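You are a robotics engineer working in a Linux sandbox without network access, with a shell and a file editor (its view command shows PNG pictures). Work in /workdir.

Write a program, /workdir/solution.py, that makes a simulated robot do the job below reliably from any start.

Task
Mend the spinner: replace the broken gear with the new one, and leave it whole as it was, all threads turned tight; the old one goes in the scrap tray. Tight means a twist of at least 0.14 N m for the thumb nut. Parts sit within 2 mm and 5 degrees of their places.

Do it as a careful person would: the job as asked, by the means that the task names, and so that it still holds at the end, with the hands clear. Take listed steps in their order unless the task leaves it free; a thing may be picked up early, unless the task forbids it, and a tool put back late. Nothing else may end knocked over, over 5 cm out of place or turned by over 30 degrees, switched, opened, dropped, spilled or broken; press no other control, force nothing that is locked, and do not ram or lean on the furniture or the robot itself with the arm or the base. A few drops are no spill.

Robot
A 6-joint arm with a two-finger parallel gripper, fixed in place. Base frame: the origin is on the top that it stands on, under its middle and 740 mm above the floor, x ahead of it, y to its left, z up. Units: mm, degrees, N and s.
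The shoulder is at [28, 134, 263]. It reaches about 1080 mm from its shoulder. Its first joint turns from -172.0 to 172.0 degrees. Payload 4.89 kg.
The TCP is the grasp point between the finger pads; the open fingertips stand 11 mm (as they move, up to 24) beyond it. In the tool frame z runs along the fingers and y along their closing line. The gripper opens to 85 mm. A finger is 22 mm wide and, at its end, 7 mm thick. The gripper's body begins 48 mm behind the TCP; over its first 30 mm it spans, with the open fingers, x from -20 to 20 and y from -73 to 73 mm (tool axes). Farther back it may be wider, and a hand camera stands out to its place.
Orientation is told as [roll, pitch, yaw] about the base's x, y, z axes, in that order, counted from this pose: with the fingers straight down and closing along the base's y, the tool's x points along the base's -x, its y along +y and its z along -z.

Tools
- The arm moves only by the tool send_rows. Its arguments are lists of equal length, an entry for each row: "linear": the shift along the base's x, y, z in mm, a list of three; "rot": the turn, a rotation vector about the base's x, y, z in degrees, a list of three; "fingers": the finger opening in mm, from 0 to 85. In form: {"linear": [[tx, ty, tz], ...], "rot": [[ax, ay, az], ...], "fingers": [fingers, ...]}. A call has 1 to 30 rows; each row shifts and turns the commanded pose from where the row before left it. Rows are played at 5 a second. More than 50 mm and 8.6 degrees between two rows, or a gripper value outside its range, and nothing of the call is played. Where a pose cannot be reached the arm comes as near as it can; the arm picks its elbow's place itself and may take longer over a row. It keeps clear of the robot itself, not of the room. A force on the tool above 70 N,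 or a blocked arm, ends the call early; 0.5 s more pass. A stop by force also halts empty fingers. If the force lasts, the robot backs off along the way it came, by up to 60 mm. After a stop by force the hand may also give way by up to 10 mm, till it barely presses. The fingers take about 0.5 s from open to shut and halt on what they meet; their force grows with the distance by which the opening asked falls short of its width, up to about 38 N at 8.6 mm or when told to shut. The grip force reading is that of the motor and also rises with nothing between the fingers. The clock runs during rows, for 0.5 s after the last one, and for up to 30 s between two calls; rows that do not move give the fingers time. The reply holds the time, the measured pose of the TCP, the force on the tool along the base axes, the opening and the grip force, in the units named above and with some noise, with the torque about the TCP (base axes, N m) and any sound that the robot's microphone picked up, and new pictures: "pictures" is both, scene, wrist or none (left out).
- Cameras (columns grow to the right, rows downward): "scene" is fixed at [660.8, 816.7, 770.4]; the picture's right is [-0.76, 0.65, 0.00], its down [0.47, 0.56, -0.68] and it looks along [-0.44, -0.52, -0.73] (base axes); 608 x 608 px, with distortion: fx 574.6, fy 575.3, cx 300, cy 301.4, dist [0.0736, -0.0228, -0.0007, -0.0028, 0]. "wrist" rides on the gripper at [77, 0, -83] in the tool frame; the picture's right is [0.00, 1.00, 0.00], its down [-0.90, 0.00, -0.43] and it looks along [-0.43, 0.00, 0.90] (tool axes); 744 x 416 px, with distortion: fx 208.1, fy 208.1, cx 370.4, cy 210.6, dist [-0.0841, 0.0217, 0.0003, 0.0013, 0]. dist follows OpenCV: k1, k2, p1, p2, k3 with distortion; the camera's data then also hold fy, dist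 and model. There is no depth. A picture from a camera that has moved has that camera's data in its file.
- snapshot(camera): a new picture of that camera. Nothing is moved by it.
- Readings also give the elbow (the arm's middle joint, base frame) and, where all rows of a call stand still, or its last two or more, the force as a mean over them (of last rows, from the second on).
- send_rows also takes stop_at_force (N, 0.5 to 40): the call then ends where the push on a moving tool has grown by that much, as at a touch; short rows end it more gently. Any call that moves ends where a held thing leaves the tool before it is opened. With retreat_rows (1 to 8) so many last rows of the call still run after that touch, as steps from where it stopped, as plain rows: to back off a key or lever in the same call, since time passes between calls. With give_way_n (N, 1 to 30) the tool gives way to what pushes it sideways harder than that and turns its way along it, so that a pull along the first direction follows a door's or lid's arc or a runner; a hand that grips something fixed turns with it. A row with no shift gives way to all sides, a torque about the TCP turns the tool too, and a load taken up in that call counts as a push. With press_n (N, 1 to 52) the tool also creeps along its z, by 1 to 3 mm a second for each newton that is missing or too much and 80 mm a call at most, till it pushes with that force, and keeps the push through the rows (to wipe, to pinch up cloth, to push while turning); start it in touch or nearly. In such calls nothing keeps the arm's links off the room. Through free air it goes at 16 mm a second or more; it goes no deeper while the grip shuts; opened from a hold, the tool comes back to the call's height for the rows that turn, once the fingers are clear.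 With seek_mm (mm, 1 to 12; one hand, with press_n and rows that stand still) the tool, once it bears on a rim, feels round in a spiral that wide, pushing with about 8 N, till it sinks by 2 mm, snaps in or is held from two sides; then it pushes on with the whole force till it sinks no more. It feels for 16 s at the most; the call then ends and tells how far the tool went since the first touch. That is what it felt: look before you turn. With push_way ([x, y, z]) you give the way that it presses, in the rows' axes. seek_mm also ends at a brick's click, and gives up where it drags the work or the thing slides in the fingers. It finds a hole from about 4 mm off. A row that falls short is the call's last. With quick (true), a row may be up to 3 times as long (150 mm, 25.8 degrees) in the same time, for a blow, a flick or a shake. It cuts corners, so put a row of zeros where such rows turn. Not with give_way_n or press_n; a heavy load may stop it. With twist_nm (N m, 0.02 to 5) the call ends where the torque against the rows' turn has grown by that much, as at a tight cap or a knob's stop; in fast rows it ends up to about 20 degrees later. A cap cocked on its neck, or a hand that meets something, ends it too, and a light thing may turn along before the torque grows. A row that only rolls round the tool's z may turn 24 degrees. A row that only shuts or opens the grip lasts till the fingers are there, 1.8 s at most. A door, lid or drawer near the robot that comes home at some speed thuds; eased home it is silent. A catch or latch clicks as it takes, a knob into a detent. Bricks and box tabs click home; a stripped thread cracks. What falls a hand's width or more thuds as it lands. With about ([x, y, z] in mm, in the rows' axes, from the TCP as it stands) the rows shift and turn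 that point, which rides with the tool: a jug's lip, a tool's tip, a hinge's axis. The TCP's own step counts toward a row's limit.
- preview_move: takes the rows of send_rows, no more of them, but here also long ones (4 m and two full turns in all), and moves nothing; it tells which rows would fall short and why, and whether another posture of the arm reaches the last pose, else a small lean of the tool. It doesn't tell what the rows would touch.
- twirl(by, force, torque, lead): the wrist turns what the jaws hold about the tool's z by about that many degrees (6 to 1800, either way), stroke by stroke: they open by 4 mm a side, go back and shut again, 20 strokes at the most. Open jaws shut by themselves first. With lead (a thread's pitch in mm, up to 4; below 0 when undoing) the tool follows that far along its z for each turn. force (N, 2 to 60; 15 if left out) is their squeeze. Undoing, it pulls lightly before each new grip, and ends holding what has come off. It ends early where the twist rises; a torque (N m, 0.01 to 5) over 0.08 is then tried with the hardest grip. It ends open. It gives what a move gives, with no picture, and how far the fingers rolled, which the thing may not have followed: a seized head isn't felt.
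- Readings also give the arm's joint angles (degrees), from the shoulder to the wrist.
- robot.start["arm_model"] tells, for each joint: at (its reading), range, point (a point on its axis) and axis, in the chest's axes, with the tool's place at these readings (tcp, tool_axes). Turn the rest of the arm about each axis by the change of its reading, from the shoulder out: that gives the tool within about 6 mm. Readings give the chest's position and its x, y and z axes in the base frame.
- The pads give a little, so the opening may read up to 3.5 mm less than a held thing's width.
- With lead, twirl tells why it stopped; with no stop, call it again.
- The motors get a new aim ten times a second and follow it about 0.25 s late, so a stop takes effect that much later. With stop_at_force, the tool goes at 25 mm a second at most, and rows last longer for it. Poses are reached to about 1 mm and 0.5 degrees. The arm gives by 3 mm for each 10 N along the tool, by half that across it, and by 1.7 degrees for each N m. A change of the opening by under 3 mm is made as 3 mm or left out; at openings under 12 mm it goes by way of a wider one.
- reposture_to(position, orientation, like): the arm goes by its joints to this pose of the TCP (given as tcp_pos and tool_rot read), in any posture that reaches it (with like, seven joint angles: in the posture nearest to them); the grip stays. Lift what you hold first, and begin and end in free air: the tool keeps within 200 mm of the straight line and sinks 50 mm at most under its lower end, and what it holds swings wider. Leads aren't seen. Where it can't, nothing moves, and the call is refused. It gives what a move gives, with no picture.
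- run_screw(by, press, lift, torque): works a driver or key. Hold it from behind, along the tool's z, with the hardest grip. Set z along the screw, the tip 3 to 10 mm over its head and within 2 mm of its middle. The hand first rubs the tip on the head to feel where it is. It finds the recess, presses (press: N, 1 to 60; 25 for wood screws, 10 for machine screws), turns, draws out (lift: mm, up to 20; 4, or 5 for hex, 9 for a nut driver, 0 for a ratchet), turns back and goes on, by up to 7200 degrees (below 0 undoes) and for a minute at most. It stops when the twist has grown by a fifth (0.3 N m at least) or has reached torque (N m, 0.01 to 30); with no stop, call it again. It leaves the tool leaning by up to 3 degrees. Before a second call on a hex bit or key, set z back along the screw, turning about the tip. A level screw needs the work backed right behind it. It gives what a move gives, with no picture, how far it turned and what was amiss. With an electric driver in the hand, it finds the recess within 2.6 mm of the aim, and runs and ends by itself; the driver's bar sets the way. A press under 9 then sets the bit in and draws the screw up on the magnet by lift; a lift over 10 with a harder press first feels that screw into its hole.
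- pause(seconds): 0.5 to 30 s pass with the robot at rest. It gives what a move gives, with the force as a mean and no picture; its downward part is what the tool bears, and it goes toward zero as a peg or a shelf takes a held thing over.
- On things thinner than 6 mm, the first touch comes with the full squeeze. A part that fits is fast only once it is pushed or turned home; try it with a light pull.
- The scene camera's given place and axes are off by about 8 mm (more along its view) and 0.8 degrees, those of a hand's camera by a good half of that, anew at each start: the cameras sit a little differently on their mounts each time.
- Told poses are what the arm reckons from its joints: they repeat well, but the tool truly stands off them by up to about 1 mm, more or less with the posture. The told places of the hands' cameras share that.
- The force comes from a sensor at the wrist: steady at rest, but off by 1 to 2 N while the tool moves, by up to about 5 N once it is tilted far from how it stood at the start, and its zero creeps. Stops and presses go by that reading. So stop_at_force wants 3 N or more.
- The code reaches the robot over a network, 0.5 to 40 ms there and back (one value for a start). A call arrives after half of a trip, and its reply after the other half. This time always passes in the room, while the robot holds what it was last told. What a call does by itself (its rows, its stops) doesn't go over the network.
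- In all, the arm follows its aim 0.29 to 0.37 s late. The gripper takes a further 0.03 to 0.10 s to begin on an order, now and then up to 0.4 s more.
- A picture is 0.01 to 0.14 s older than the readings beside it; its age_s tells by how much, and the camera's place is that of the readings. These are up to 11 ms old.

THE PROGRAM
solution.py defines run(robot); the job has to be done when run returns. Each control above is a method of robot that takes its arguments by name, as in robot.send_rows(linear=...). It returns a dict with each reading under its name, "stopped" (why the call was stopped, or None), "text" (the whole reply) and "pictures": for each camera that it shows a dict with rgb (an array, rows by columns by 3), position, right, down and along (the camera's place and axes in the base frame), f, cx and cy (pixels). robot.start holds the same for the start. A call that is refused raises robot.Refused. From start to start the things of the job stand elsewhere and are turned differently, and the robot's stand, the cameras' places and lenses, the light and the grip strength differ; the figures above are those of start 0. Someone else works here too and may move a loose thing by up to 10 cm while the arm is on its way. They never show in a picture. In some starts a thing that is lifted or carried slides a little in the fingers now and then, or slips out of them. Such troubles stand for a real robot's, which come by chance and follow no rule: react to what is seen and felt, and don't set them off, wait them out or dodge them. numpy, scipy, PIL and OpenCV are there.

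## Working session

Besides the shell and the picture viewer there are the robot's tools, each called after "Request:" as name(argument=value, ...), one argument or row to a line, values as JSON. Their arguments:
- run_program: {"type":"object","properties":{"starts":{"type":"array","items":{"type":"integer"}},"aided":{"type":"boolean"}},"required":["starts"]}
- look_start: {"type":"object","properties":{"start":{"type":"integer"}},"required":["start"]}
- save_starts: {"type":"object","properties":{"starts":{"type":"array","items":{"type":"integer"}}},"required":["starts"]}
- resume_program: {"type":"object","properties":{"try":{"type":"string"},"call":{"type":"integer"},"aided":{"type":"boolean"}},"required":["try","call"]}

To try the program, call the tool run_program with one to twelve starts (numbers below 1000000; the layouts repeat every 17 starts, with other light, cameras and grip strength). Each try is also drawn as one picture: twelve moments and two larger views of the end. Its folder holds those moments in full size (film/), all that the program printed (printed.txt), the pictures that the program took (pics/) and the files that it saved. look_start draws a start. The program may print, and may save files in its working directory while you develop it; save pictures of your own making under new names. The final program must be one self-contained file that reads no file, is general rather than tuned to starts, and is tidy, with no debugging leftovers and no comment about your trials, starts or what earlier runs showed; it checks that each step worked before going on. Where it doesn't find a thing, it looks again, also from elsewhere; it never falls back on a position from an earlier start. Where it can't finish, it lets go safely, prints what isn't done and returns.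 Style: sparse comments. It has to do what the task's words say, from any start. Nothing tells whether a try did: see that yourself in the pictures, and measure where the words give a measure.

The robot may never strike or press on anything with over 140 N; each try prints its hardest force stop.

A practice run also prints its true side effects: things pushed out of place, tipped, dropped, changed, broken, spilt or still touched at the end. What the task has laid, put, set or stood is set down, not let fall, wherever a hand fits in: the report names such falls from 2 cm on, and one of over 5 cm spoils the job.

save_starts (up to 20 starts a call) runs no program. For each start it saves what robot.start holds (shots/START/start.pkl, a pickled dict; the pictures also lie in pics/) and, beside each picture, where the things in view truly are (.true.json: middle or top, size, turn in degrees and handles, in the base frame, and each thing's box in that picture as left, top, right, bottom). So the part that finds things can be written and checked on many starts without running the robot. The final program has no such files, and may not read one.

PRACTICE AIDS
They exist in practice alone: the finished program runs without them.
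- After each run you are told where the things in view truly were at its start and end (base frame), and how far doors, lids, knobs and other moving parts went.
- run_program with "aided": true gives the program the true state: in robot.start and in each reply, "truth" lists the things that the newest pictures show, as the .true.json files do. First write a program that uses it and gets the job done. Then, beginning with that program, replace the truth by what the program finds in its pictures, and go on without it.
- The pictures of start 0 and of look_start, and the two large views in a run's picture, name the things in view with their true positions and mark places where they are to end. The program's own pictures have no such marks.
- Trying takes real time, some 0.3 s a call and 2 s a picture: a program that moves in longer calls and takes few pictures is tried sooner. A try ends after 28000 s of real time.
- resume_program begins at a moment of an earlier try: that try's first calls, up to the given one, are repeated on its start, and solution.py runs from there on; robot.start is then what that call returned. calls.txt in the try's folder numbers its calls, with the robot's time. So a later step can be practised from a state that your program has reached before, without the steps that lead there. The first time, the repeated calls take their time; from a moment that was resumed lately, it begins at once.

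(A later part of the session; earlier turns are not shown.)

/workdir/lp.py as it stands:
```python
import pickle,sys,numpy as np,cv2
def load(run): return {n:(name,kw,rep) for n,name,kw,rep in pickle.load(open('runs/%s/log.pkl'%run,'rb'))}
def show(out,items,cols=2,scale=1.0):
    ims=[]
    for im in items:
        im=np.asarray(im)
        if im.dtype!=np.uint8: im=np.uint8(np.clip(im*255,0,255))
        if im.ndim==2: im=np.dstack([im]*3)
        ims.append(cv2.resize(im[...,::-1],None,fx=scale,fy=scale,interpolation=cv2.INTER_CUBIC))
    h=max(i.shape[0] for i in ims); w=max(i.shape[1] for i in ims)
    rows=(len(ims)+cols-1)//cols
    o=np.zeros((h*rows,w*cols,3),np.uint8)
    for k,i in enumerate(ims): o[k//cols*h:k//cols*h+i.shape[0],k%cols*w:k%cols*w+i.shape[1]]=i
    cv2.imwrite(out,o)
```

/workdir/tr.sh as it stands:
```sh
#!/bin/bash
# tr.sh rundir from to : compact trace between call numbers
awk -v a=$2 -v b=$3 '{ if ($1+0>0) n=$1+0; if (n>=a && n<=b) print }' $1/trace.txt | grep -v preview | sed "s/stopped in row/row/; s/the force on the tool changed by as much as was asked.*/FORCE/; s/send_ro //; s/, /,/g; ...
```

View /workdir/runs/026_start1013/film.png

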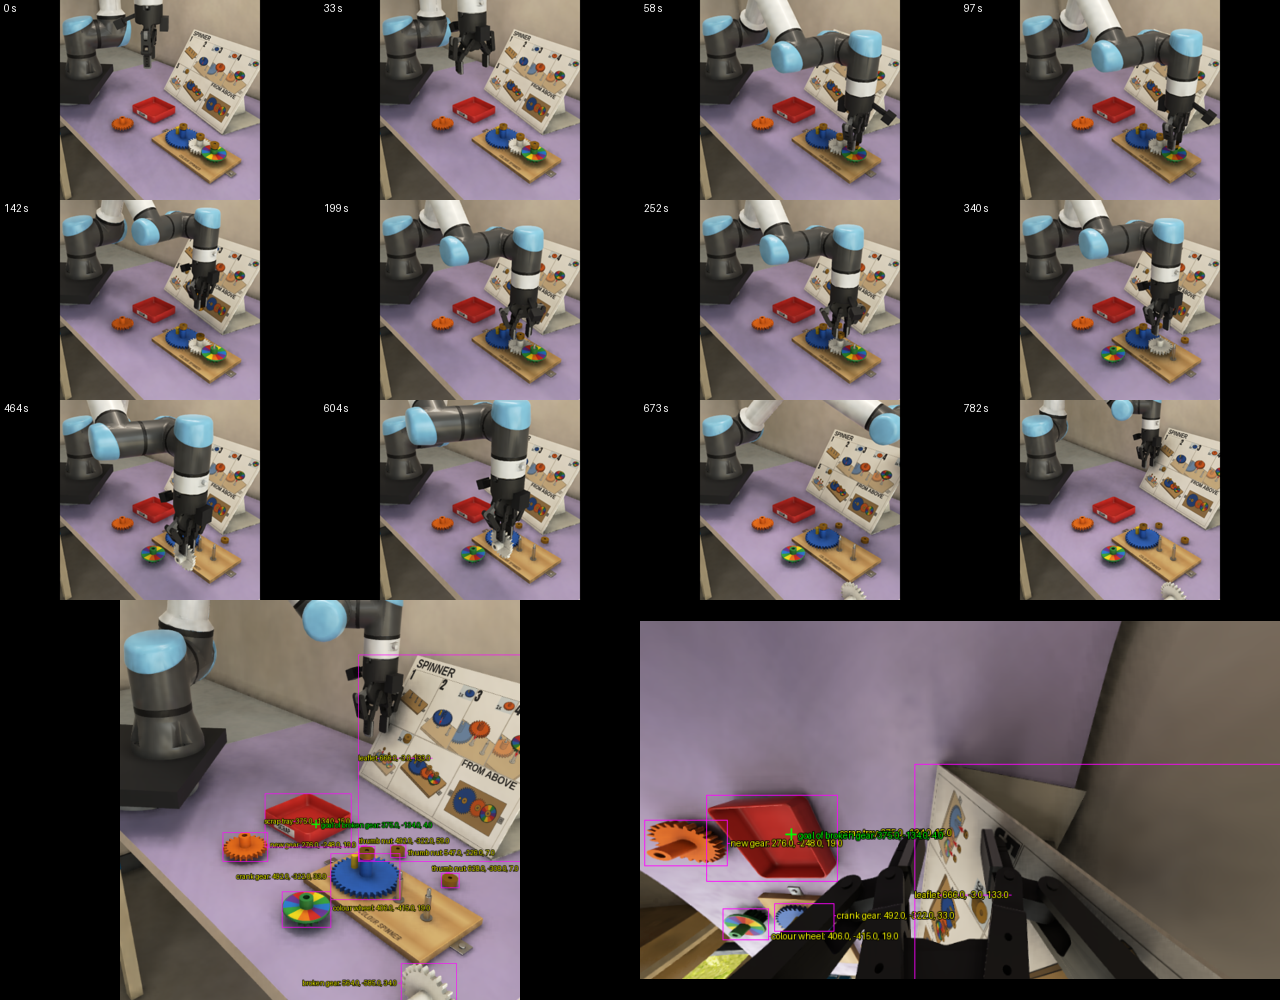

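```bash
cd /workdir && ./tr.sh runs/026_start1054 298 312 150 | grep -v hole; python3 - <<'E'
from lp import *
a=load('026_start1054'); b=load('026_start1008'); c=load('026_start1013')
def w(a,n):
    while a[n][2].get('pictures',{}).get('wrist') is None: n+=1
    print(n,a[n][2]['tcp_pos']); return a[n][2]['pictures']['wrist']['rgb']
show('pics/fp.png',[w(a,300),w(a,303),w(a,305),w(a,307),w(b,142),w(c,176)],2,0.85)
E
```

```text
298 n3 d[0,0,0] f40.0 -> t616.7 p[161.8,528.1,104.6] r[0,0.1,90.0] F[0.11,0.7,-0.03] T0.0 w39.6
299 n4 d[0,0,25.4] f40.0 -> t618.1 p[161.8,528.2,130.1] r[0,0.1,90.0] F[-0.23,1.16,-0.62] T-0.02 w39.6
301 n4 d[-0.1,56.9,0] f40.0 {PIC} -> t619.7 p[161.4,584.8,129.8] r[0,0.1,90.0] F[-0.07,1.33,-0.05] T-0.01 w39.6
 # search gear nut [199.65 612.31] 0.28
303 n6 d[0.1,-19.9,100.1] f40.0 {PIC} -> t621.7 p[161.9,564.7,229.8] r[0,0.1,90.0] F[-0.06,0.86,06] T-0.01 w39.6
 # search gear nut [ 29.05 673.64] 0.20
305 n8 d[8.6,-129.8,110.1] f40.0 {PIC} -> t624.4 p[170.2,435.6,339.7] r[-0.1,0,90.5] F[02,0.82,-0.42] T-0.01 w39.6
 # search gear nut [-140. 304.53] 0.98
307 n15 d[-310.4,-74.2,-209.9] f40.0 {PIC} -> t628.4 p[-140.1,361.4,131.0] r[0.1,-0.1,90.4] F[1.62,0.36,3.06] T0.01 w39.6
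 # search gear nut [-229.92 350.75] 0.63
309 n6 d[-89.9,46.1,-0.3] f40.0 {PIC} -> t630.2 p[-193.3,389.8,132.9] r[0.1,0.1,90.6] F[3.8,-1.1,1.8] T0.04 w39.6 STOP row 5: the force on the tool pa
 # TROUBLE a move was stopped: row 5: the force on the tool passed its limit at 70 N (the readings are from after the stop)
310 n3 d[0,0,0] f40.0 -> t631.5 p[-191.3,389.8,133.8] r[-0.1,0,90.3] F[2.1,0.6,-0.17] T-0.01 w39.6 EXTRA {'stops so far': '1,the hardest at 70 N'}
311 n3 d[0,0,0] f40.0 -> t632.8 p[-191.4,389.8,133.9] r[-0.1,0,90.3] F[2.16,0.62,-0.18] T-0.02 w39.6 EXTRA {'stops so far': '1,the hardest at 70 N'}
301 [161.4, 584.8, 129.8]
303 [161.9, 564.7, 229.8]
305 [170.2, 435.6, 339.7]
307 [-140.1, 361.4, 131.0]
142 [105.6, 733.8, 129.9]
177 [428.0, -186.8, 200.0]
```

View /workdir/pics/fp.png

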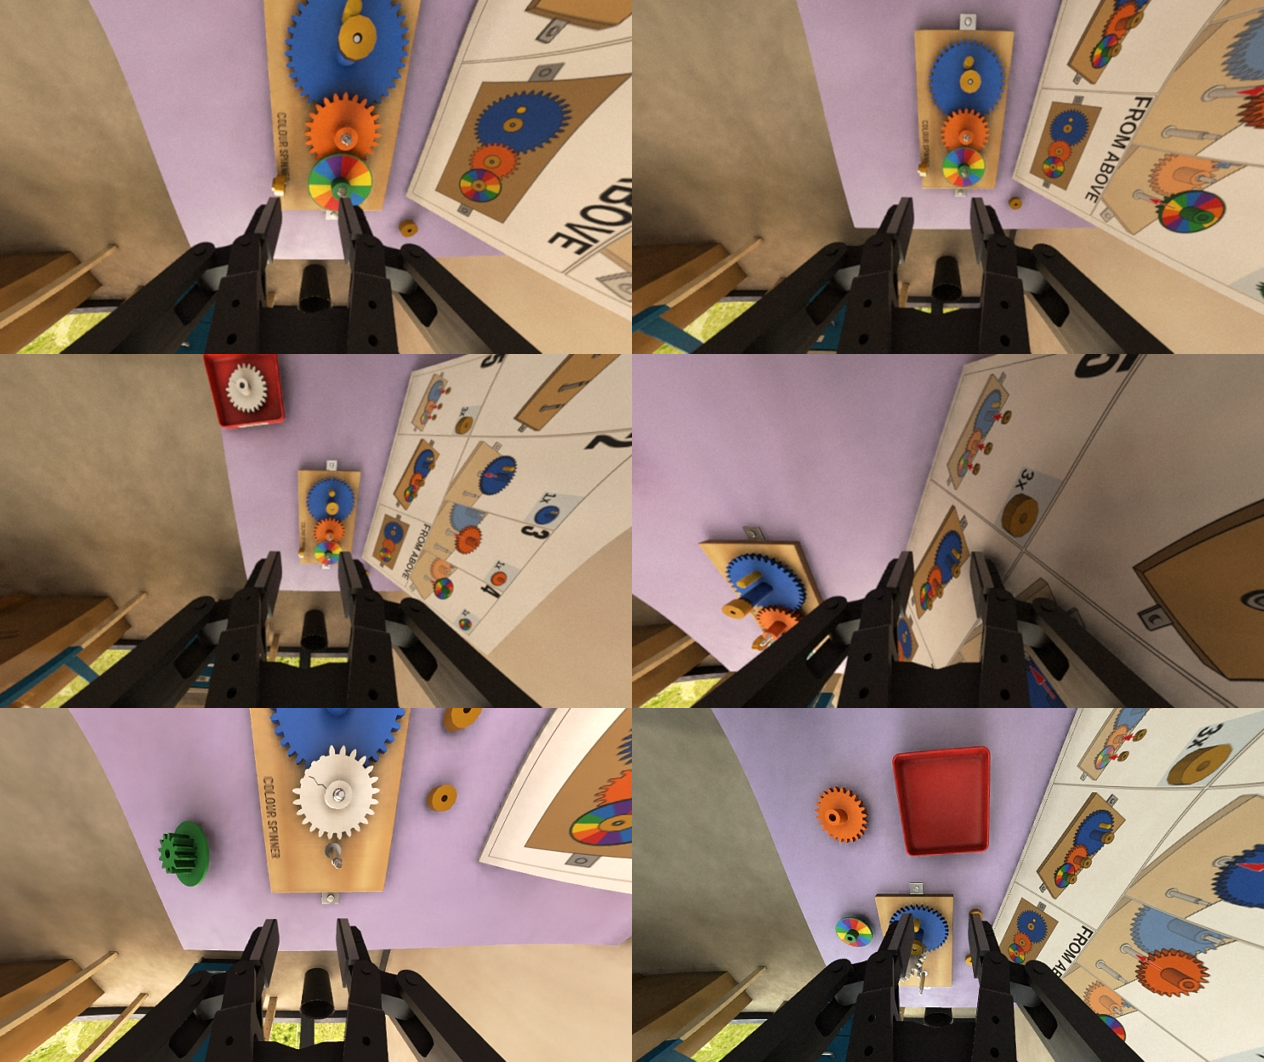

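```bash
cd /workdir && wc -l src.py && sed -n 1,420p src.py
```

```text
1196 src.py
"""Mends the colour spinner: swaps its broken gear for the new one."""
from contextlib import suppress
from dataclasses import dataclass, field, replace
from itertools import product

import cv2
import numpy as np
from scipy.ndimage import distance_transform_edt, map_coordinates
from scipy.optimize import least_squares
from scipy.signal import fftconvolve
from scipy.spatial.transform import Rotation

# The spinner, in mm over the table.
AXLE_SPANS = np.array([0.0, 72.6, 127.2])
BOARD_SIDES = np.array([250.0, 140.0])
GEAR_SEAT, NUT_SEAT, THREAD_START, STUD_TOP, NUT_TOP = 14.0, 52.0, 58.0, 64.0, 66.0
BOARD, TRAY_FLOOR, TRAY_RIM = 12.0, 4.0, 30.0
TIGHT = 0.21
TRIES = 12

# The hand.
CAMERA_MOUNT = np.array([76.6, 0.0, -82.6])
FINGERTIP, PINCH, FINGER_HALF = 24.4, 13.0, 11.0
WIDE, OPEN, SHUT = 85.0, 40.0, 10.0
WRIST_RANGE = 160.0
TRAVEL, HIGH = 130.0, 340.0
TURNING_LEAN = 40.0
DOWN = np.diag([-1.0, 1.0, -1.0])


class Trouble(Exception):
    """A step did not work."""


class Lost(Trouble):
    """The part has left the fingers."""


@dataclass
class Shape:
    height: float    # of the top, over the foot
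    face: float      # of the wide face, over the foot
    middle: float    # of its outline, over the foot
    radius: float
    bore: float      # radius
    width: float     # between the fingers
    tips: float      # of the gripping fingertips, over the foot
    marks: int = 0   # teeth or colour sectors on the face

    @property
    def play(self):
        """How far it can slide in the fingers."""
        return self.height - self.tips

    @property
    def carry(self):
        """The height at which its foot clears the spinner."""
        return NUT_TOP + self.play


NUT = Shape(height=14, face=14, middle=12.5, radius=13, bore=3.3, width=25.3, tips=2.2)
BOSS = 4.0   # the narrow foot under a nut's head
GEAR = Shape(height=38, face=16, middle=13, radius=39, bore=4.8, width=20.6, tips=20.5, marks=24)
WHEEL = Shape(height=38, face=22, middle=22, radius=36, bore=4.8, width=20.6, tips=25, marks=12)


@dataclass
class Part:
    name: str
    shape: Shape
    colour: str
    xy: np.ndarray
    foot: float = 0.0
    phase: float = 0.0
    astray: bool = False   # its height and tilt are unknown
    tilt: float = 0.0
    tilt_way: float = 0.0
    blocked: list = field(default_factory=list)   # yaws at which the fingers met something


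@dataclass
class Grip:
    yaw: float = 0.0
    lean: float = 0.0
    shift: float = 0.0     # of the fingers, across their closing line

    def pose(self, part):
        lean = np.radians(abs(self.lean))
        z = part.foot + part.shape.tips + (FINGERTIP - PINCH) * np.cos(lean) + FINGER_HALF * np.sin(lean)
        return at(part.xy, z) + attitude(self.yaw, self.lean).apply([self.shift, 0, PINCH])


def unit(degrees):
    a = np.radians(degrees)
    return np.stack([np.cos(a), np.sin(a)], -1)


def bearing(xy):
    return np.degrees(np.arctan2(xy[1], xy[0]))


def wrap(angle, period=360.0):
    return (angle + period / 2) % period - period / 2


def at(xy, z):
    xy = np.asarray(xy, float)
    return np.concatenate([xy, np.broadcast_to(z, xy.shape[:-1])[..., None]], -1)


def apart(a, b):
    return np.linalg.norm(a - b, axis=-1)


def attitude(yaw, lean=0.0):
    return Rotation.from_euler('xyz', [0, lean, yaw], degrees=True)


# ---------------------------------------------------------------- pictures

class View:
    """A picture and the pose of the camera that took it."""

    def __init__(self, reply, camera, correction=np.zeros(6)):
        self.data = data = reply['pictures'][camera]
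        self.rgb = np.float32(data['rgb']) / 255
        self.told_axes = Rotation.from_matrix(np.column_stack([data['right'], data['down'], data['along']]))
        self.told_place = np.array(data['position'], float)
        if camera == 'wrist':
            turn = Rotation.from_euler('xyz', reply['tool_rot'], degrees=True)
            self.told_place = reply['tcp_pos'] + turn.apply(DOWN @ CAMERA_MOUNT)
        self.correct(correction)

    def correct(self, correction):
        self.place = self.told_place + self.told_axes.apply(correction[:3])
        self.axes = (self.told_axes * Rotation.from_rotvec(correction[3:], degrees=True)).as_matrix()

    def pixels(self, points):
        data = self.data
        q = (points - self.place) @ self.axes
        depth = np.maximum(q[..., 2], 1e-3)
        x, y = q[..., 0] / depth, q[..., 1] / depth
        k1, k2, p1, p2, k3 = data['dist']
        r2 = np.minimum(x * x + y * y, (1.2 * np.hypot(data['cx'], data['cy']) / data['f']) ** 2)
        gain = 1 + r2 * (k1 + r2 * (k2 + r2 * k3))
        x, y = np.clip(x, -9, 9), np.clip(y, -9, 9)
        return np.stack([data['cx'] + data['f'] * (x * gain + 2 * p1 * x * y + p2 * (r2 + 2 * x * x)),
                         data['cy'] + data['fy'] * (y * gain + 2 * p2 * x * y + p1 * (r2 + 2 * y * y))], -1)

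    def colours(self, points):
        uv = np.float32(self.pixels(points))
        return cv2.remap(self.rgb, uv[..., 0], uv[..., 1], cv2.INTER_LINEAR)

    def plan(self, centre, z, half, step):
        """The picture laid on the level z, and the place of each of its cells."""
        line = np.arange(-half, half + step / 2, step)
        xy = np.stack(np.meshgrid(line, line), -1) + centre
        return self.colours(at(xy, z)), xy

    def carry(self, xy, z, to_z):
        """Where the line of sight through a point meets another level."""
        return self.place[:2] + (xy - self.place[:2]) * (self.place[2] - to_z) / (self.place[2] - z)


def hsv(image):
    return np.moveaxis(cv2.cvtColor(image, cv2.COLOR_RGB2HSV), -1, 0)


def tinted(image, colour):
    low, high, least = {'blue': (196, 240, 0.38), 'orange': (11, 29, 0.62), 'red': (345, 371, 0.5)}[colour]
    hue, saturation, value = hsv(image)
    return np.float32(((hue - low) % 360 < high - low) & (saturation > least) & (value > 0.1))


def chroma(image):
    return image / (image.sum(-1, keepdims=True) + 1e-3)


def ring_mean(image, step, inner, outer, turns=0):
    line = np.arange(-int(outer / step), int(outer / step) + 1) * step
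    z = line[None] + 1j * line[:, None]
    ring = (abs(z) >= inner) & (abs(z) <= outer)
    kernel = ring / ring.sum()
    return fftconvolve(image, kernel * np.exp(1j * turns * np.angle(z)) if turns else kernel, 'same')


def best(score, xy, allowed=True):
    score = np.where(allowed, score, -np.inf)
    cell = np.unravel_index(np.argmax(score), score.shape)
    return xy[cell], score[cell]


def rainbow(image, step):
    """High at the middle of a disc round which the hue runs twice."""
    hue, saturation, value = hsv(image)
    even = np.interp(hue, [0, 24, 52, 130, 215, 275, 360], np.arange(7) * np.pi / 3)
    return abs(ring_mean(np.exp(1j * even) * (saturation > 0.38) * (value > 0.1), step, 14, 33, turns=2))


def find_spinner(view, centre, half):
    """The three axles, roughly, or None."""
    step = 2.5
    image, xy = view.plan(centre, 28, half, step)
    blue = tinted(image, 'blue')
    crank = ring_mean(blue, step, 15, 48) - ring_mean(blue, step, 66, 80)
    cells = np.argwhere(crank > max(0.3, 0.6 * crank.max()))
    if not len(cells):
        return None
    ways = unit(np.arange(0, 360, 2.0))

    def along(score, span):
        spots = cells[:, None] + ways[None, :, ::-1] * span / step
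        return map_coordinates(score, np.moveaxis(spots, -1, 0), order=1)

    # The leaflet's drawings have an orange gear in the middle; the real one is white.
    drawn = along(ring_mean(tinted(image, 'orange'), step, 0, 22), AXLE_SPANS[1])
    score = crank[tuple(cells.T)][:, None] * along(rainbow(image, step), AXLE_SPANS[2]) * (1 - 2 * drawn)
    cell, way = np.unravel_index(np.argmax(score), score.shape)
    dbg('spinner', score.max(), xy[tuple(cells[cell])], bearing(ways[way]))  #D
    if score.max() < 0.1:
        return None
    return xy[tuple(cells[cell])] + np.outer(AXLE_SPANS, ways[way])


def find_hole(view, near, z, radius, reach, stud=False):
    """The middle of a hole in a level face, or None. One with a stud in it is told by colour."""
    def shade(image):
        return image[..., 0] - image[..., 2] if stud else image[..., :2].mean(-1)

    step = 0.4
    image, xy = view.plan(near, z, reach + 13, step)
    if stud:
        warmth = shade(chroma(image))
        level = ring_mean(warmth, step, 5, 11)
        spread = np.sqrt(abs(ring_mean(warmth ** 2, step, 5, 11) - level ** 2))
        score = level - ring_mean(warmth, step, 0, 2.5) - 2 * spread
    else:
        light = np.log(shade(image) + 0.03)
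        score = (ring_mean(light, step, radius + 1, radius + 4) - ring_mean(light, step, 0, radius - 1)
                 - 2 * abs(ring_mean(light, step, radius + 1, radius + 4, turns=1)))
    centre, _ = best(score, xy, apart(xy, near) <= reach)
    for _ in range(3):
        image, xy = view.plan(centre, z, radius + 4, 0.2)
        level, r = shade(image), apart(xy, centre)
        face = np.median(level[(r > radius + 1.5) & (r < radius + 4)])
        depth = face - np.percentile(level[r < radius - 1], 30)
        if face < 0.05 or depth < 0.25 * face:
            return None
        weight = np.clip(2.5 * (face - level) / depth - 0.75, 0, 1) * (r < radius + 2)
        centre = np.tensordot(weight, xy) / weight.sum()
    size = np.sqrt(weight.sum() * 0.04 / np.pi)
    filled = weight[r < radius - 1].mean()
    dbg('hole', centre, 'off', centre - near, 'size', size, 'fill', filled, 'contrast', depth / face, 'face', face)  #D
    good = abs(size - radius) < 0.9 and filled > 0.7 and apart(centre, near) < reach + 1
    return centre if good else None


def upside_down(view, hole):
    """In a slanting view, the far edge of a nut's head shows nearer to the hole if the boss is on top."""
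    radii = np.arange(7, 17, 0.2)
    fan = unit(bearing(hole - view.place[:2]) + np.arange(-25, 26, 5))
    profile = view.colours(at(hole + np.multiply.outer(radii, fan), NUT.height)).mean(1)
    edge = radii[3 + np.argmax(apart(profile[6:], profile[:-6]))]
    dbg('far edge', edge)  #D
    return edge < NUT.radius - 1.5


def marks(view, shape, xy, foot):
    """How the teeth or sectors of a part are turned, and how clearly they show at this place."""
    angles = np.arange(360.0)

    def ring(radii):
        return view.colours(at(xy + np.multiply.outer(radii, unit(angles)), foot + shape.face))

    if shape is WHEEL:
        band = ring(np.arange(22, 33.0)).mean(0)
        signal = apart(np.roll(band, 1, 0), np.roll(band, -1, 0))
    else:
        signal = -apart(ring(np.arange(34.5, 38)), np.median(ring(np.arange(26, 31.0)), (0, 1))).mean(0)
    wave = np.mean(signal * np.exp(1j * shape.marks * np.radians(angles)))
    return np.degrees(np.angle(wave)) / shape.marks, abs(wave)


def height_on_axle(view, shape, axle):
    """The height of the foot of a gear on its axle, from a slanting view."""
    feet = np.arange(GEAR_SEAT - 4, NUT_SEAT, 0.5)
    strength = [marks(view, shape, axle, foot)[1] for foot in feet]
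    dbg('on axle', feet[np.argmax(strength)], max(strength))  #D
    return feet[np.argmax(strength)]


def find_tray(view, centre, half):
    """The tray's rim as a turned rectangle (middle, sides, angle), or None."""
    step = 2.0
    image, xy = view.plan(centre, TRAY_RIM, half, step)
    red = cv2.morphologyEx(np.uint8(tinted(image, 'red')), cv2.MORPH_OPEN, np.ones((3, 3)))
    outlines, _ = cv2.findContours(red, cv2.RETR_EXTERNAL, cv2.CHAIN_APPROX_NONE)
    if not outlines:
        return None
    outline = max(outlines, key=cv2.contourArea)[:, 0]
    middle, sides, angle = cv2.minAreaRect(np.float32(xy[outline[:, 1], outline[:, 0]]))
    dbg('tray', np.array(middle), np.array(sides), angle)  #D
    return (np.array(middle), np.array(sides), angle) if min(sides) > 70 else None


def inside(rectangle, xy):
    """How far points lie inside a turned rectangle."""
    middle, sides, angle = rectangle
    return np.min(sides / 2 - abs((xy - middle) @ unit([angle, angle + 90]).T), -1)


def calibrate(views, axles):
    """Fits the hand camera's mount and the axles to the nuts' holes. Gives both and the misfit in pixels."""
    guess = np.r_[np.zeros(6), axles.ravel()]
    for reach in (20, 6, 3):
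        seen = []
        for view in views:
            for index, axle in enumerate(guess[6:].reshape(3, 2)):
                hole = find_hole(view, axle, NUT_TOP, NUT.bore - 0.2, reach, stud=True)
                if hole is not None:
                    seen.append((view, index, view.pixels(at(hole, NUT_TOP))))
        if len(seen) < 2 * len(views):
            return None, None, np.inf

        def misfit(x):
            for view in views:
                view.correct(x[:6])
            tops = at(x[6:].reshape(3, 2), NUT_TOP)
            spans = np.linalg.norm(np.diff(tops, axis=0), axis=1) - np.diff(AXLE_SPANS)
            return np.concatenate([view.pixels(tops[index]) - uv for view, index, uv in seen]
                                  + [x[:3] / 30, x[3:6] / 3, spans / 2])

        guess = least_squares(misfit, guess, loss='cauchy', f_scale=reach / 8).x
        error = np.percentile(abs(misfit(guess)), 80)
    dbg('calibration', guess, len(seen), 'err', error, 'max', abs(misfit(guess)).max())  #D
    return guess[:6], guess[6:].reshape(3, 2), error


# ---------------------------------------------------------------- the arm

class Arm:
    """Sends rows, and keeps track of the commanded pose that they start from."""

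    def __init__(self, robot):
        self.robot, self.now = robot, robot.start
        self.aim, self.aim_turn = self.position, self.turn
        self.opening = WIDE

    @property
    def position(self):
        return np.array(self.now['tcp_pos'], float)

    @property
    def turn(self):
        return Rotation.from_euler('xyz', self.now['tool_rot'], degrees=True)

    @property
    def wrist(self):
        return self.now['joint angles'][-1]

    @property
    def yaw(self):
        """The tool's yaw, counted on through whole turns."""
        rough = self.now['joint angles'][0] - self.wrist
        return rough + wrap(self.now['tool_rot'][2] - rough)

    @property
    def lean(self):
        pitch = self.now['tool_rot'][1]
        return pitch if abs(pitch) > 5 else 0.0

    @property
    def force(self):
        return np.array(self.now.get('mean force', self.now['force']), float)

    @property
    def twist(self):
        return self.now['wrist_torque'][2]

    @property
    def width(self):
        return self.now['gripper_width']

    def play(self, shifts=(), turns=None, still=2, **options):
        """Plays rows, then stands still. Tells why the call was stopped, if it was."""
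        shifts = np.reshape(shifts, (-1, 3))
        turns = np.zeros_like(shifts) if turns is None else turns
        rest = np.zeros((still, 3))
        self.now = self.robot.send_rows(linear=np.vstack([shifts, rest]).tolist(),
                                        rot=np.vstack([turns, rest]).tolist(),
                                        fingers=[self.opening] * (len(shifts) + still), **options)
        if self.now['stopped'] or 'press_n' in options:
            self.aim, self.aim_turn = self.position, self.turn
        else:
            self.aim = self.aim + shifts.sum(0)
            for turn in turns:
                self.aim_turn = Rotation.from_rotvec(turn, degrees=True) * self.aim_turn
        if 'left the tool' in (self.now['stopped'] or '') and self.opening == SHUT:
            raise Lost('a part slipped out')
        return self.now['stopped']

    def path(self, position, yaw, lean, shares):
        _, lean_now, yaw_now = self.aim_turn.as_euler('xyz', degrees=True)
        yaw_now = self.yaw + wrap(yaw_now - self.yaw)
        poses = [self.aim_turn] + [attitude(yaw_now + s * (yaw - yaw_now), lean_now + s * (lean - lean_now))
                                   for s in shares]
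        turns = [(b * a.inv()).as_rotvec(degrees=True) for a, b in zip(poses, poses[1:])]
        return np.outer(np.diff(shares, prepend=0), position - self.aim), np.array(turns)

    def reaches(self, position, yaw, lean=0.0, sink=0.0):
        shifts, turns = self.path(position, yaw, lean, np.array([0.25, 0.5, 0.75, 1]))
        reply = self.robot.preview_move(linear=shifts.tolist() + [[0, 0, -float(sink)]],
                                        rot=turns.tolist() + [[0, 0, 0]], fingers=[self.opening] * 5)
        return 'fall short' not in reply['text']

    def go(self, position, yaw=None, lean=None, pace=30.0, **options):
        """Moves through free air, easing in and out."""
        yaw = self.yaw if yaw is None else yaw
        lean = self.lean if lean is None else lean
        swing = np.hypot(yaw - self.yaw, lean - self.lean)
```

```bash
cd /workdir && sed -n 420,840p src.py
```

```text
        swing = np.hypot(yaw - self.yaw, lean - self.lean)
        count = int(np.ceil(1.5 * max(apart(position, self.aim) / pace, swing / 8, 0.1)))
        share = np.arange(1, count + 1) / count
        shifts, turns = self.path(position, yaw, lean, share ** 2 * (3 - 2 * share))
        for first in range(0, count, 28):
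            rows = slice(first, first + 28)
            last = first + 28 >= count
            stopped = self.play(shifts[rows], turns[rows], 2 * last, **(options if last else {}))
            if stopped:
                raise Trouble('a move was stopped: ' + stopped)
        self.aim += 0.3 * (self.position - self.aim)
        self.aim_turn = Rotation.from_rotvec(0.3 * (self.turn * self.aim_turn.inv()).as_rotvec()) * self.aim_turn

    def rise(self, z, **options):
        self.go(at(self.aim[:2], z), pace=20, **options)

    def centre(self, xy, point):
        """Brings a point that rides with the tool over xy, as closely as the arm can settle."""
        for _ in range(4):
            miss = xy - (self.position + self.turn.apply(point))[:2]
            if np.hypot(*miss) < 0.45:
                return
            self.play([at(0.8 * miss, 0)])

    def sink(self, z, force=5.0, slow=6.0, **options):
        """Feels down to z, slowly over the last stretch. True if something was met."""
        drop = self.aim[2] - z
        slow = min(slow, drop)
        quick, gentle = min(int(np.ceil((drop - slow) / 5)), 12), int(np.clip(slow, 1, 14))
        steps = [(drop - slow) / max(quick, 1)] * quick + [slow / gentle] * gentle
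        stopped = self.play(np.outer(steps, [0, 0, -1]), stop_at_force=force, **options)
        return bool(stopped) or self.position[2] > z + 1.8

    def roll(self, angle, pace=23.0, still=1, **options):
        count = int(np.clip(np.ceil(abs(angle) / pace), 1, 28))
        return self.play(np.zeros((count, 3)), np.tile([0, 0, angle / count], (count, 1)), still, **options)

    def fingers(self, opening, **options):
        self.opening = opening
        self.play(still=3, **options)

    def release(self):
        """Opens, first easing off any push so that the hand does not sink."""
        pressing = self.position[2] - self.aim[2]
        if pressing > 0.8:
            self.play([[0, 0, min(pressing, 5)]], still=1)
        self.fingers(OPEN)


# ---------------------------------------------------------------- the job

class Job:
    def __init__(self, robot):
        self.robot, self.arm = robot, Arm(robot)
        self.correction = np.zeros(6)
        self.heading = 0.0
        self.axles = self.front = self.board = self.tray = self.spot = self.clearing = None
        self.table_colour = self.wood_saturation = None
        self.parts = []
        self.held = self.hold = self.hold_phase = None

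    # ---- looking

    def wrist_view(self):
        if 'wrist' not in self.arm.now['pictures']:
            self.arm.play(still=1, pictures='wrist')
        return View(self.arm.now, 'wrist', self.correction)

    def scene_view(self):
        self.arm.rise(max(HIGH, self.arm.aim[2]), pictures='scene')
        return View(self.arm.now, 'scene')

    def travel(self, position, yaw=None, lean=0.0, **options):
        """Goes up, across and down."""
        arm = self.arm
        clear, pace = (self.level(self.held.shape.carry), 20) if self.held else (TRAVEL, 45)
        yaw = self.heading if yaw is None else yaw
        if arm.aim[2] < clear - 4:
            arm.rise(clear)
        if position[2] < clear - 4:
            arm.go(at(position[:2], clear), yaw, lean, pace)
        arm.go(position, yaw, lean, pace, **options)

    def look(self, xy, z=TRAVEL, ahead=20.0, turns=(0, 45, -45, 90, -90)):
        """A view from above, with xy a little ahead of the point under the camera."""
        for share in (0, 0.15, 0.3, 0.6, 1):
            for yaw in self.heading + np.array(turns):
                position = at(xy + share * (self.axles[1] - xy) + (CAMERA_MOUNT[0] - ahead) * unit(yaw), z)
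                if self.arm.reaches(position, yaw):
                    self.travel(position, yaw, pictures='wrist')
                    return self.wrist_view()
        raise Trouble('a place cannot be looked at')

    def bare(self, image):
        table = self.table_colour
        return (apart(chroma(image), chroma(table)) < 0.04) & (image.sum(-1) > 0.35 * table.sum())

    def mask(self, image, part):
        hue, saturation, value = hsv(image)
        if part.colour == 'white':
            return np.float32((saturation < 0.35) & (value > 0.25) & ~self.bare(image))
        if part.colour == 'brass':
            glare = (value > 0.95) & (hue > 42) & (hue < 66) & (saturation > 0.3)
            return np.float32(glare | (hue > 28) & (hue < 51) & (saturation > self.wood_saturation + 0.13))
        return tinted(image, part.colour)

    def on_sectors(self, view, image, xy, z):
        """Where a plan shows the mounted wheel's own face, which is the same after half a turn."""
        face = GEAR_SEAT + WHEEL.face
        offset = view.carry(xy, z, face) - self.axles[2]
        twin = view.colours(at(self.axles[2] - offset, face))
        return (np.linalg.norm(offset, axis=-1) < WHEEL.radius) & (apart(chroma(image), chroma(twin)) < 0.04)

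    def likeness(self, view, part, near, z, reach):
        """How well each place on the level z fits the middle of a part."""
        step, radius = (1.0 if reach < 200 else 2.0), 0.93 * part.shape.radius
        image, xy = view.plan(near, z, reach + radius + 20, step)
        if part.shape is WHEEL:
            score = rainbow(image, step)
        else:
            mask = self.mask(image, part)
            if part.shape is NUT:
                mask[self.on_sectors(view, image, xy, z)] = 0
            score = ring_mean(mask, step, part.shape.bore, radius) - ring_mean(mask, step, radius, radius + 9)
        # Unlike the drawings on the leaflet, a real part lies on the table, in the tray or on the spinner.
        ground = ring_mean(self.bare(image) + tinted(image, 'red'), step, radius + 3, radius + 18)
        on_board = inside(self.board, view.carry(xy, z, BOARD)) > -9
        allowed = (apart(xy, near) <= reach) & ((ground > 0.25) | on_board | (inside(self.board, xy) > 0))
        if part.shape is NUT:
            score += np.where(on_board, -0.3, 0.1)
            others = [(p.xy, p.foot + NUT.face) for p in self.parts if p.shape is NUT and p is not part]
            for other, height in others + [(self.axles[0], NUT_TOP)]:
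                allowed &= apart(xy, view.carry(other, height, z)) > 16
        return np.where(allowed, score, -1), xy

    def search(self, view, part, near, reach):
        """Where a part would stand on the table to look as it does, or None."""
        face, fits = part.shape.face, []
        for z in (face, face + 20, face + 40) if part.astray else (face,):
            xy, score = best(*self.likeness(view, part, near, z, reach))
            fits.append((score, *view.carry(xy, z, face)))
        score, *found = max(fits)
        dbg('search', part.name, np.array(found), score)  #D
        return np.array(found) if score > 0.35 else None

    def locate(self, part):
        """Finds a loose part: where it was last, then around there, then anywhere. Gives a view from above it."""
        def clues():
            yield part.xy
            yield self.search(self.look(part.xy, 230, 40), part, part.xy, 180)
            for way in (180, 90, 270, 0):
                spot = self.axles[1] + 40 * self.front + 170 * unit(self.heading + way)
                yield self.search(self.look(spot, HIGH), part, spot, 340)
            for axle in self.axles:
                yield self.search(self.look(axle), part, axle, 130)

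        for near in clues():
            for _ in range(3 if near is not None else 0):
                view = self.look(near)
                found = self.search(view, part, near, 130)
                if found is None:
                    break
                if apart(found, near) < 15:
                    part.xy = found
                    return view
                near = found
        raise Trouble('the %s was not found' % part.name)

    def measure(self, part):
        """Finds out how high and how tilted a part lies. Gives a view from above it."""
        shape = part.shape
        above = self.locate(part)
        views = [above] + [self.look(part.xy, 145, 85, turns) for turns in ((55, 25, 0), (-55, -25, 0))]
        fits = []
        for z in np.arange(0, 76, 1.5):
            maps = [self.likeness(view, part, above.carry(part.xy, shape.face, z), z, 12) for view in views]
            xy, score = best(sum(m[0] for m in maps), maps[0][1])
            fits.append((score, z, *xy))
        score, z, *xy = max(fits)
        part.xy, part.foot, part.tilt, part.astray = np.array(xy), z - shape.middle, 0.0, False
        axle = min(self.axles[1:], key=lambda a: apart(a, part.xy))
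        if apart(axle, part.xy) < 5:
            part.xy = axle
            part.foot = THREAD_START if shape is NUT else height_on_axle(views[1], shape, axle)
        elif shape is NUT:
            self.nut_tilt(part, above, z)
        else:
            hub = shape.height - shape.middle
            hole = find_hole(above, part.xy, z + hub, shape.bore, 18)
            if hole is not None:
                tilt = np.arcsin(min(apart(hole, part.xy) / hub, 1))
                part.tilt, part.tilt_way = np.degrees(tilt), bearing(hole - part.xy)
                part.xy, part.foot = hole, part.foot - hub * (1 - np.cos(tilt))
        dbg('measured', part.name, part.xy, 'foot', part.foot, 'tilt', part.tilt, part.tilt_way, 'score', score)  #D
        floor = BOARD if inside(self.board, part.xy) > 0 else 0.0
        part.foot = part.foot if part.foot > floor + 4 or self.on_axle(part) else floor
        part.tilt = part.tilt if part.tilt > 8 else 0.0
        return above

    def nut_tilt(self, nut, above, z):
        """A nut that shows no hole from above is tilted; on its side, its outline is a T."""
        if find_hole(above, nut.xy, z + 3, NUT.bore, 4) is not None:
            return
        image, cells = above.plan(nut.xy, z, 17, 0.5)
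        outline = cells[(self.mask(image, nut) > 0) & (apart(cells, nut.xy) < 17)]
        sizes, ways = np.linalg.eigh(np.cov(outline.T))
        nut.tilt = 30.0
        if sizes[1] > 1.6 * sizes[0]:
            along, across = ((outline - outline.mean(0)) @ ways).T
            top = ways[:, 0] * np.sign(np.mean(along * across ** 2))
            dbg('side', sizes, np.mean(along * across ** 2))  #D
            nut.xy, nut.tilt, nut.tilt_way = outline.mean(0) + 1.4 * top, 90.0, bearing(top)

    def bore(self, part, reach, near=None):
        near = at(part.xy, part.foot + part.shape.height) if near is None else near
        return find_hole(self.wrist_view(), near[:2], near[2], part.shape.bore, reach)

    def spot_spinner(self):
        arm = self.arm
        arm.opening = WIDE
        axles = find_spinner(self.scene_view(), np.zeros(2), 950)
        home = bearing(arm.position)
        for swing in (0, 40, 80, 40, 0, -40, -80, -120):
            spot = at(560 * unit(home + swing), HIGH)
            if axles is None and arm.reaches(spot, home + swing):
                arm.go(spot, home + swing, 0, 45, pictures='both')
                axles = find_spinner(self.wrist_view(), spot[:2], 450)
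                if axles is None:
                    axles = find_spinner(View(arm.now, 'scene'), np.zeros(2), 950)
        if axles is None:
            raise Trouble('the spinner was not found')
        return axles

    def survey(self):
        """Finds the spinner and what lies round it, and calibrates the hand camera on its nuts."""
        self.axles = self.spot_spinner()
        views = []
        for z, ahead in ((HIGH, 90), (190, 30)):
            outward = bearing(self.axles[1])
            self.heading = outward + wrap(bearing(self.axles[2] - self.axles[0]) - outward, 180)
            views.append(self.look(self.axles[1], z, ahead))
            self.axles = find_spinner(views[-1], self.axles[1], 260)
            if self.axles is None:
                raise Trouble('the spinner does not show from above')
        overview = views.pop(0)
        for higher in (0, 12):
            for axle, turn, back, z in ((1, 90, 70, 125), (2, 90, 0, 104), (2, 0, 0, 104), (1, 0, 0, 104),
                                        (1, -90, 0, 104), (1, -90, 60, 125)):
                yaw = self.heading + turn
                self.arm.go(at(self.axles[axle] + back * unit(yaw), z + higher), yaw, 0, pictures='wrist')
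                views.append(self.wrist_view())
            correction, axles, error = calibrate(views, self.axles)
            if error < 0.5:
                break
        else:
            raise Trouble('the nuts could not be measured')
        self.correction, self.axles = correction, axles
        overview.correct(correction)
        way = bearing(axles[2] - axles[0])
        self.heading += wrap(way - self.heading, 180)
        self.front = unit(way - 90)
        self.board = axles[1] - 15 * unit(way) + 5 * self.front, BOARD_SIDES, way

        image, xy = overview.plan(axles[1], BOARD, 160, 2.0)
        across, along = abs((xy - axles[1]) @ self.front), (xy - axles[1]) @ unit(way)
        self.table_colour = np.median(image[(abs(across - 115) < 35) & (image.sum(-1) > 0.1)], 0)
        self.wood_saturation = np.median(hsv(image)[1][(abs(across - 52) < 8) & (abs(along - 50) < 50)])
        dbg('colours', self.table_colour, self.wood_saturation)  #D

        spot = axles[0] + 70 * self.front - 130 * unit(way)
        view = self.look(spot, 260, 10)
        self.tray = find_tray(view, spot, 300) or (spot, None, None)
        new = Part('new gear', GEAR, 'orange', spot)
        found = self.search(view, new, spot, 300)
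        new.xy = spot if found is None else found
        self.parts = [Part('wheel nut', NUT, 'brass', axles[2], NUT_SEAT),
                      Part('gear nut', NUT, 'brass', axles[1], NUT_SEAT),
                      Part('colour wheel', WHEEL, 'rainbow', axles[2], GEAR_SEAT),
                      Part('broken gear', GEAR, 'white', axles[1], GEAR_SEAT), new]
        for part in self.parts[2:4]:
            part.phase = marks(views[1], part.shape, part.xy, part.foot)[0]

    def look_at_tray(self):
        def views():
            for z in (200, 200, HIGH):
                yield self.look(self.tray[0], z, 0), 260
            yield self.scene_view(), 700
            for z in (HIGH, 200, 200):
                yield self.look(self.tray[0], z, 0), 400

        for view, half in views():
            tray = find_tray(view, self.tray[0], half)
            if tray is not None:
                self.tray = tray
                if abs(tray[1].sum() - 250) < 14 and apart(view.place[:2], tray[0]) < 70:
                    return view
        raise Trouble('the tray was not found')

    def find_spot(self, shape, sides=None, offsets=None, leans=(0,)):
        """Chooses a bare place on the table: for a nut behind the spinner, far from the edges, if there is room."""
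        sides = sides or ((-112, 125) if shape is NUT else (125, -125))
        for side, offset in product(sides, offsets or (-70, 0, 70, -140, 140, -210)):
            wish = self.axles[1] + side * self.front + offset * unit(self.heading)
            if any(apart(wish, p.xy) < p.shape.radius + 10 for p in self.parts if p is not self.held):
                continue
            image, xy = self.look(wish, 160).plan(wish, 0, 130, 2.0)
            room = 2.0 * distance_transform_edt(cv2.medianBlur(np.uint8(self.bare(image)), 5))
            spot, score = best(-apart(xy, wish), xy, room >= shape.radius + (29 if shape is NUT else 15))
            dbg('spot', spot, score, room.max())  #D
            if score > -40 and all(self.arm.reaches(at(spot, TRAVEL), self.heading, lean, 100) for lean in leans):
                self.spot = spot
                return
        raise Trouble('there is no room on the table')

    # ---- holding

    def finger_room(self, part, view, grips):
        """For each grip, how far the open fingers stay from what is near a part, up to a margin that is enough."""
        corners = np.array([[part.xy + (x + grip.shift) * unit(grip.yaw) + y * unit(grip.yaw + 90)
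                             for x in (-FINGER_HALF, 0, FINGER_HALF) for y in (-34, -20, 20, 34)] for grip in grips])
        things = [(self.axles[0], 57, 30), (self.axles[0], 33, NUT_TOP)] + [(a, 5, STUD_TOP) for a in self.axles]
        for other in self.parts:
            if other is not part:
                things += [(other.xy, other.shape.radius, other.foot + other.shape.face),
                           (other.xy, 11, other.foot + other.shape.height)]
        rooms = [apart(corners, xy) - radius for xy, radius, top in things if top > part.foot + part.shape.tips]
        if part.shape is NUT and not part.foot:
            image, xy = view.plan(part.xy, 6, 60, 1.0)
            free = cv2.medianBlur(np.uint8(self.bare(image) | (apart(xy, part.xy) < 17)), 5)
            room = distance_transform_edt(free) - distance_transform_edt(1 - free)
            rooms.append(map_coordinates(room, np.moveaxis(corners - xy[0, 0], -1, 0)[::-1], order=1))
        return np.minimum(np.min(rooms, (0, 2)), 5)

    def stance(self, part, view):
        """A grip with room for the fingers, at the least lean with which the arm reaches a part."""
        yaws = self.heading + np.arange(-110, 111, 10)
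        if (part.xy - self.axles[1]) @ self.front < -60:
            # The camera is kept away from the leaflet.
            yaws = yaws[unit(yaws) @ self.front < 0.1]
        wanted = part.tilt_way if 0 < part.tilt < 180 else self.heading
        grips = [Grip(yaw, 0, shift) for shift in (0, 5, -5) for yaw in yaws
                 if all(abs(wrap(yaw - other, 180)) > 5 for other in part.blocked[-4:])]
        rooms = self.finger_room(part, view, grips)
        costs = [abs(grip.shift) / 3 + abs(wrap(grip.yaw - wanted, 180)) / 60 + abs(grip.yaw - self.heading) / 900
                 for grip in grips] - rooms
        order = np.argsort(costs)
        for lean in (0, 14, -14, 22, -22, 30, -30):
            for index in order[:30]:
                grip = replace(grips[index], lean=lean)
                pose = grip.pose(part)
                if self.arm.reaches(at(pose[:2], TRAVEL), grip.yaw, lean, TRAVEL - pose[2]):
                    dbg('stance', grip, 'room', rooms[index])  #D
                    return grip
        raise Trouble('the %s is out of reach' % part.name)

    def shut_on(self, part, **options):
        self.arm.fingers(SHUT, **options)
        return abs(self.arm.width - part.shape.width) < 2.5

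    def note_hold(self, part):
        """Remembers where the middle of the held part's top is, in the hand."""
        arm = self.arm
        self.held = part
        self.hold = arm.turn.inv().apply(at(part.xy, part.foot + part.shape.height) - arm.position)
        self.hold_phase = part.phase - arm.yaw
        part.blocked = []
        dbg('hold', part.name, self.hold)  #D

    def top(self):
        return self.arm.position + self.arm.turn.apply(self.hold)

    def foot(self):
        return self.top()[2] - self.held.shape.height

    def level(self, foot):
        """The TCP height that brings the held part's foot to this level."""
        return foot + self.arm.position[2] - self.foot()

    def still_held(self):
        if self.arm.width < SHUT + 2.5:
            raise Lost('the %s slipped out' % self.held.name)

    def check_hold(self):
        self.still_held()
        hole = self.bore(self.held, 3, self.top())
        if hole is None or apart(hole, self.top()[:2]) > 1:
            raise Trouble('the %s slid in the fingers' % self.held.name)

    def on_axle(self, part):
        return not part.astray and apart(self.axles, part.xy).min() < 1

    def miss(self, part):
        part.astray = True
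        raise Trouble('the %s could not be gripped' % part.name)

    def hover(self, part, grip):
        """Stops just over a part on the table, to see that it is still there, and which way up."""
        over = grip.pose(part) + [0, 0, part.shape.play + 10]
        self.travel(over + [0, 0, 20], grip.yaw)
        met = self.arm.sink(over[2], slow=2, pictures='wrist')
        hole = self.bore(part, 5)
        if met or hole is None:
            self.miss(part)
        part.xy = hole
        if part.shape is NUT and upside_down(self.wrist_view(), hole):
            part.tilt = 180.0

    def take(self, part, view, grip):
        """Grips the part that the hand hovers over."""
        arm, shape = self.arm, part.shape
        if shape.marks:
            part.phase = marks(view, shape, part.xy, part.foot)[0]
        if apart(arm.position[:2], part.xy) > 0.8:
            arm.go(at(part.xy, arm.aim[2]))
        if arm.sink(grip.pose(part)[2], slow=2, pictures='wrist'):
            part.blocked.append(grip.yaw)
            self.miss(part)
        if self.bore(part, 2) is None or not self.shut_on(part, pictures='wrist'):
            self.miss(part)
        hole = self.bore(part, 2)
        if hole is None:
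```

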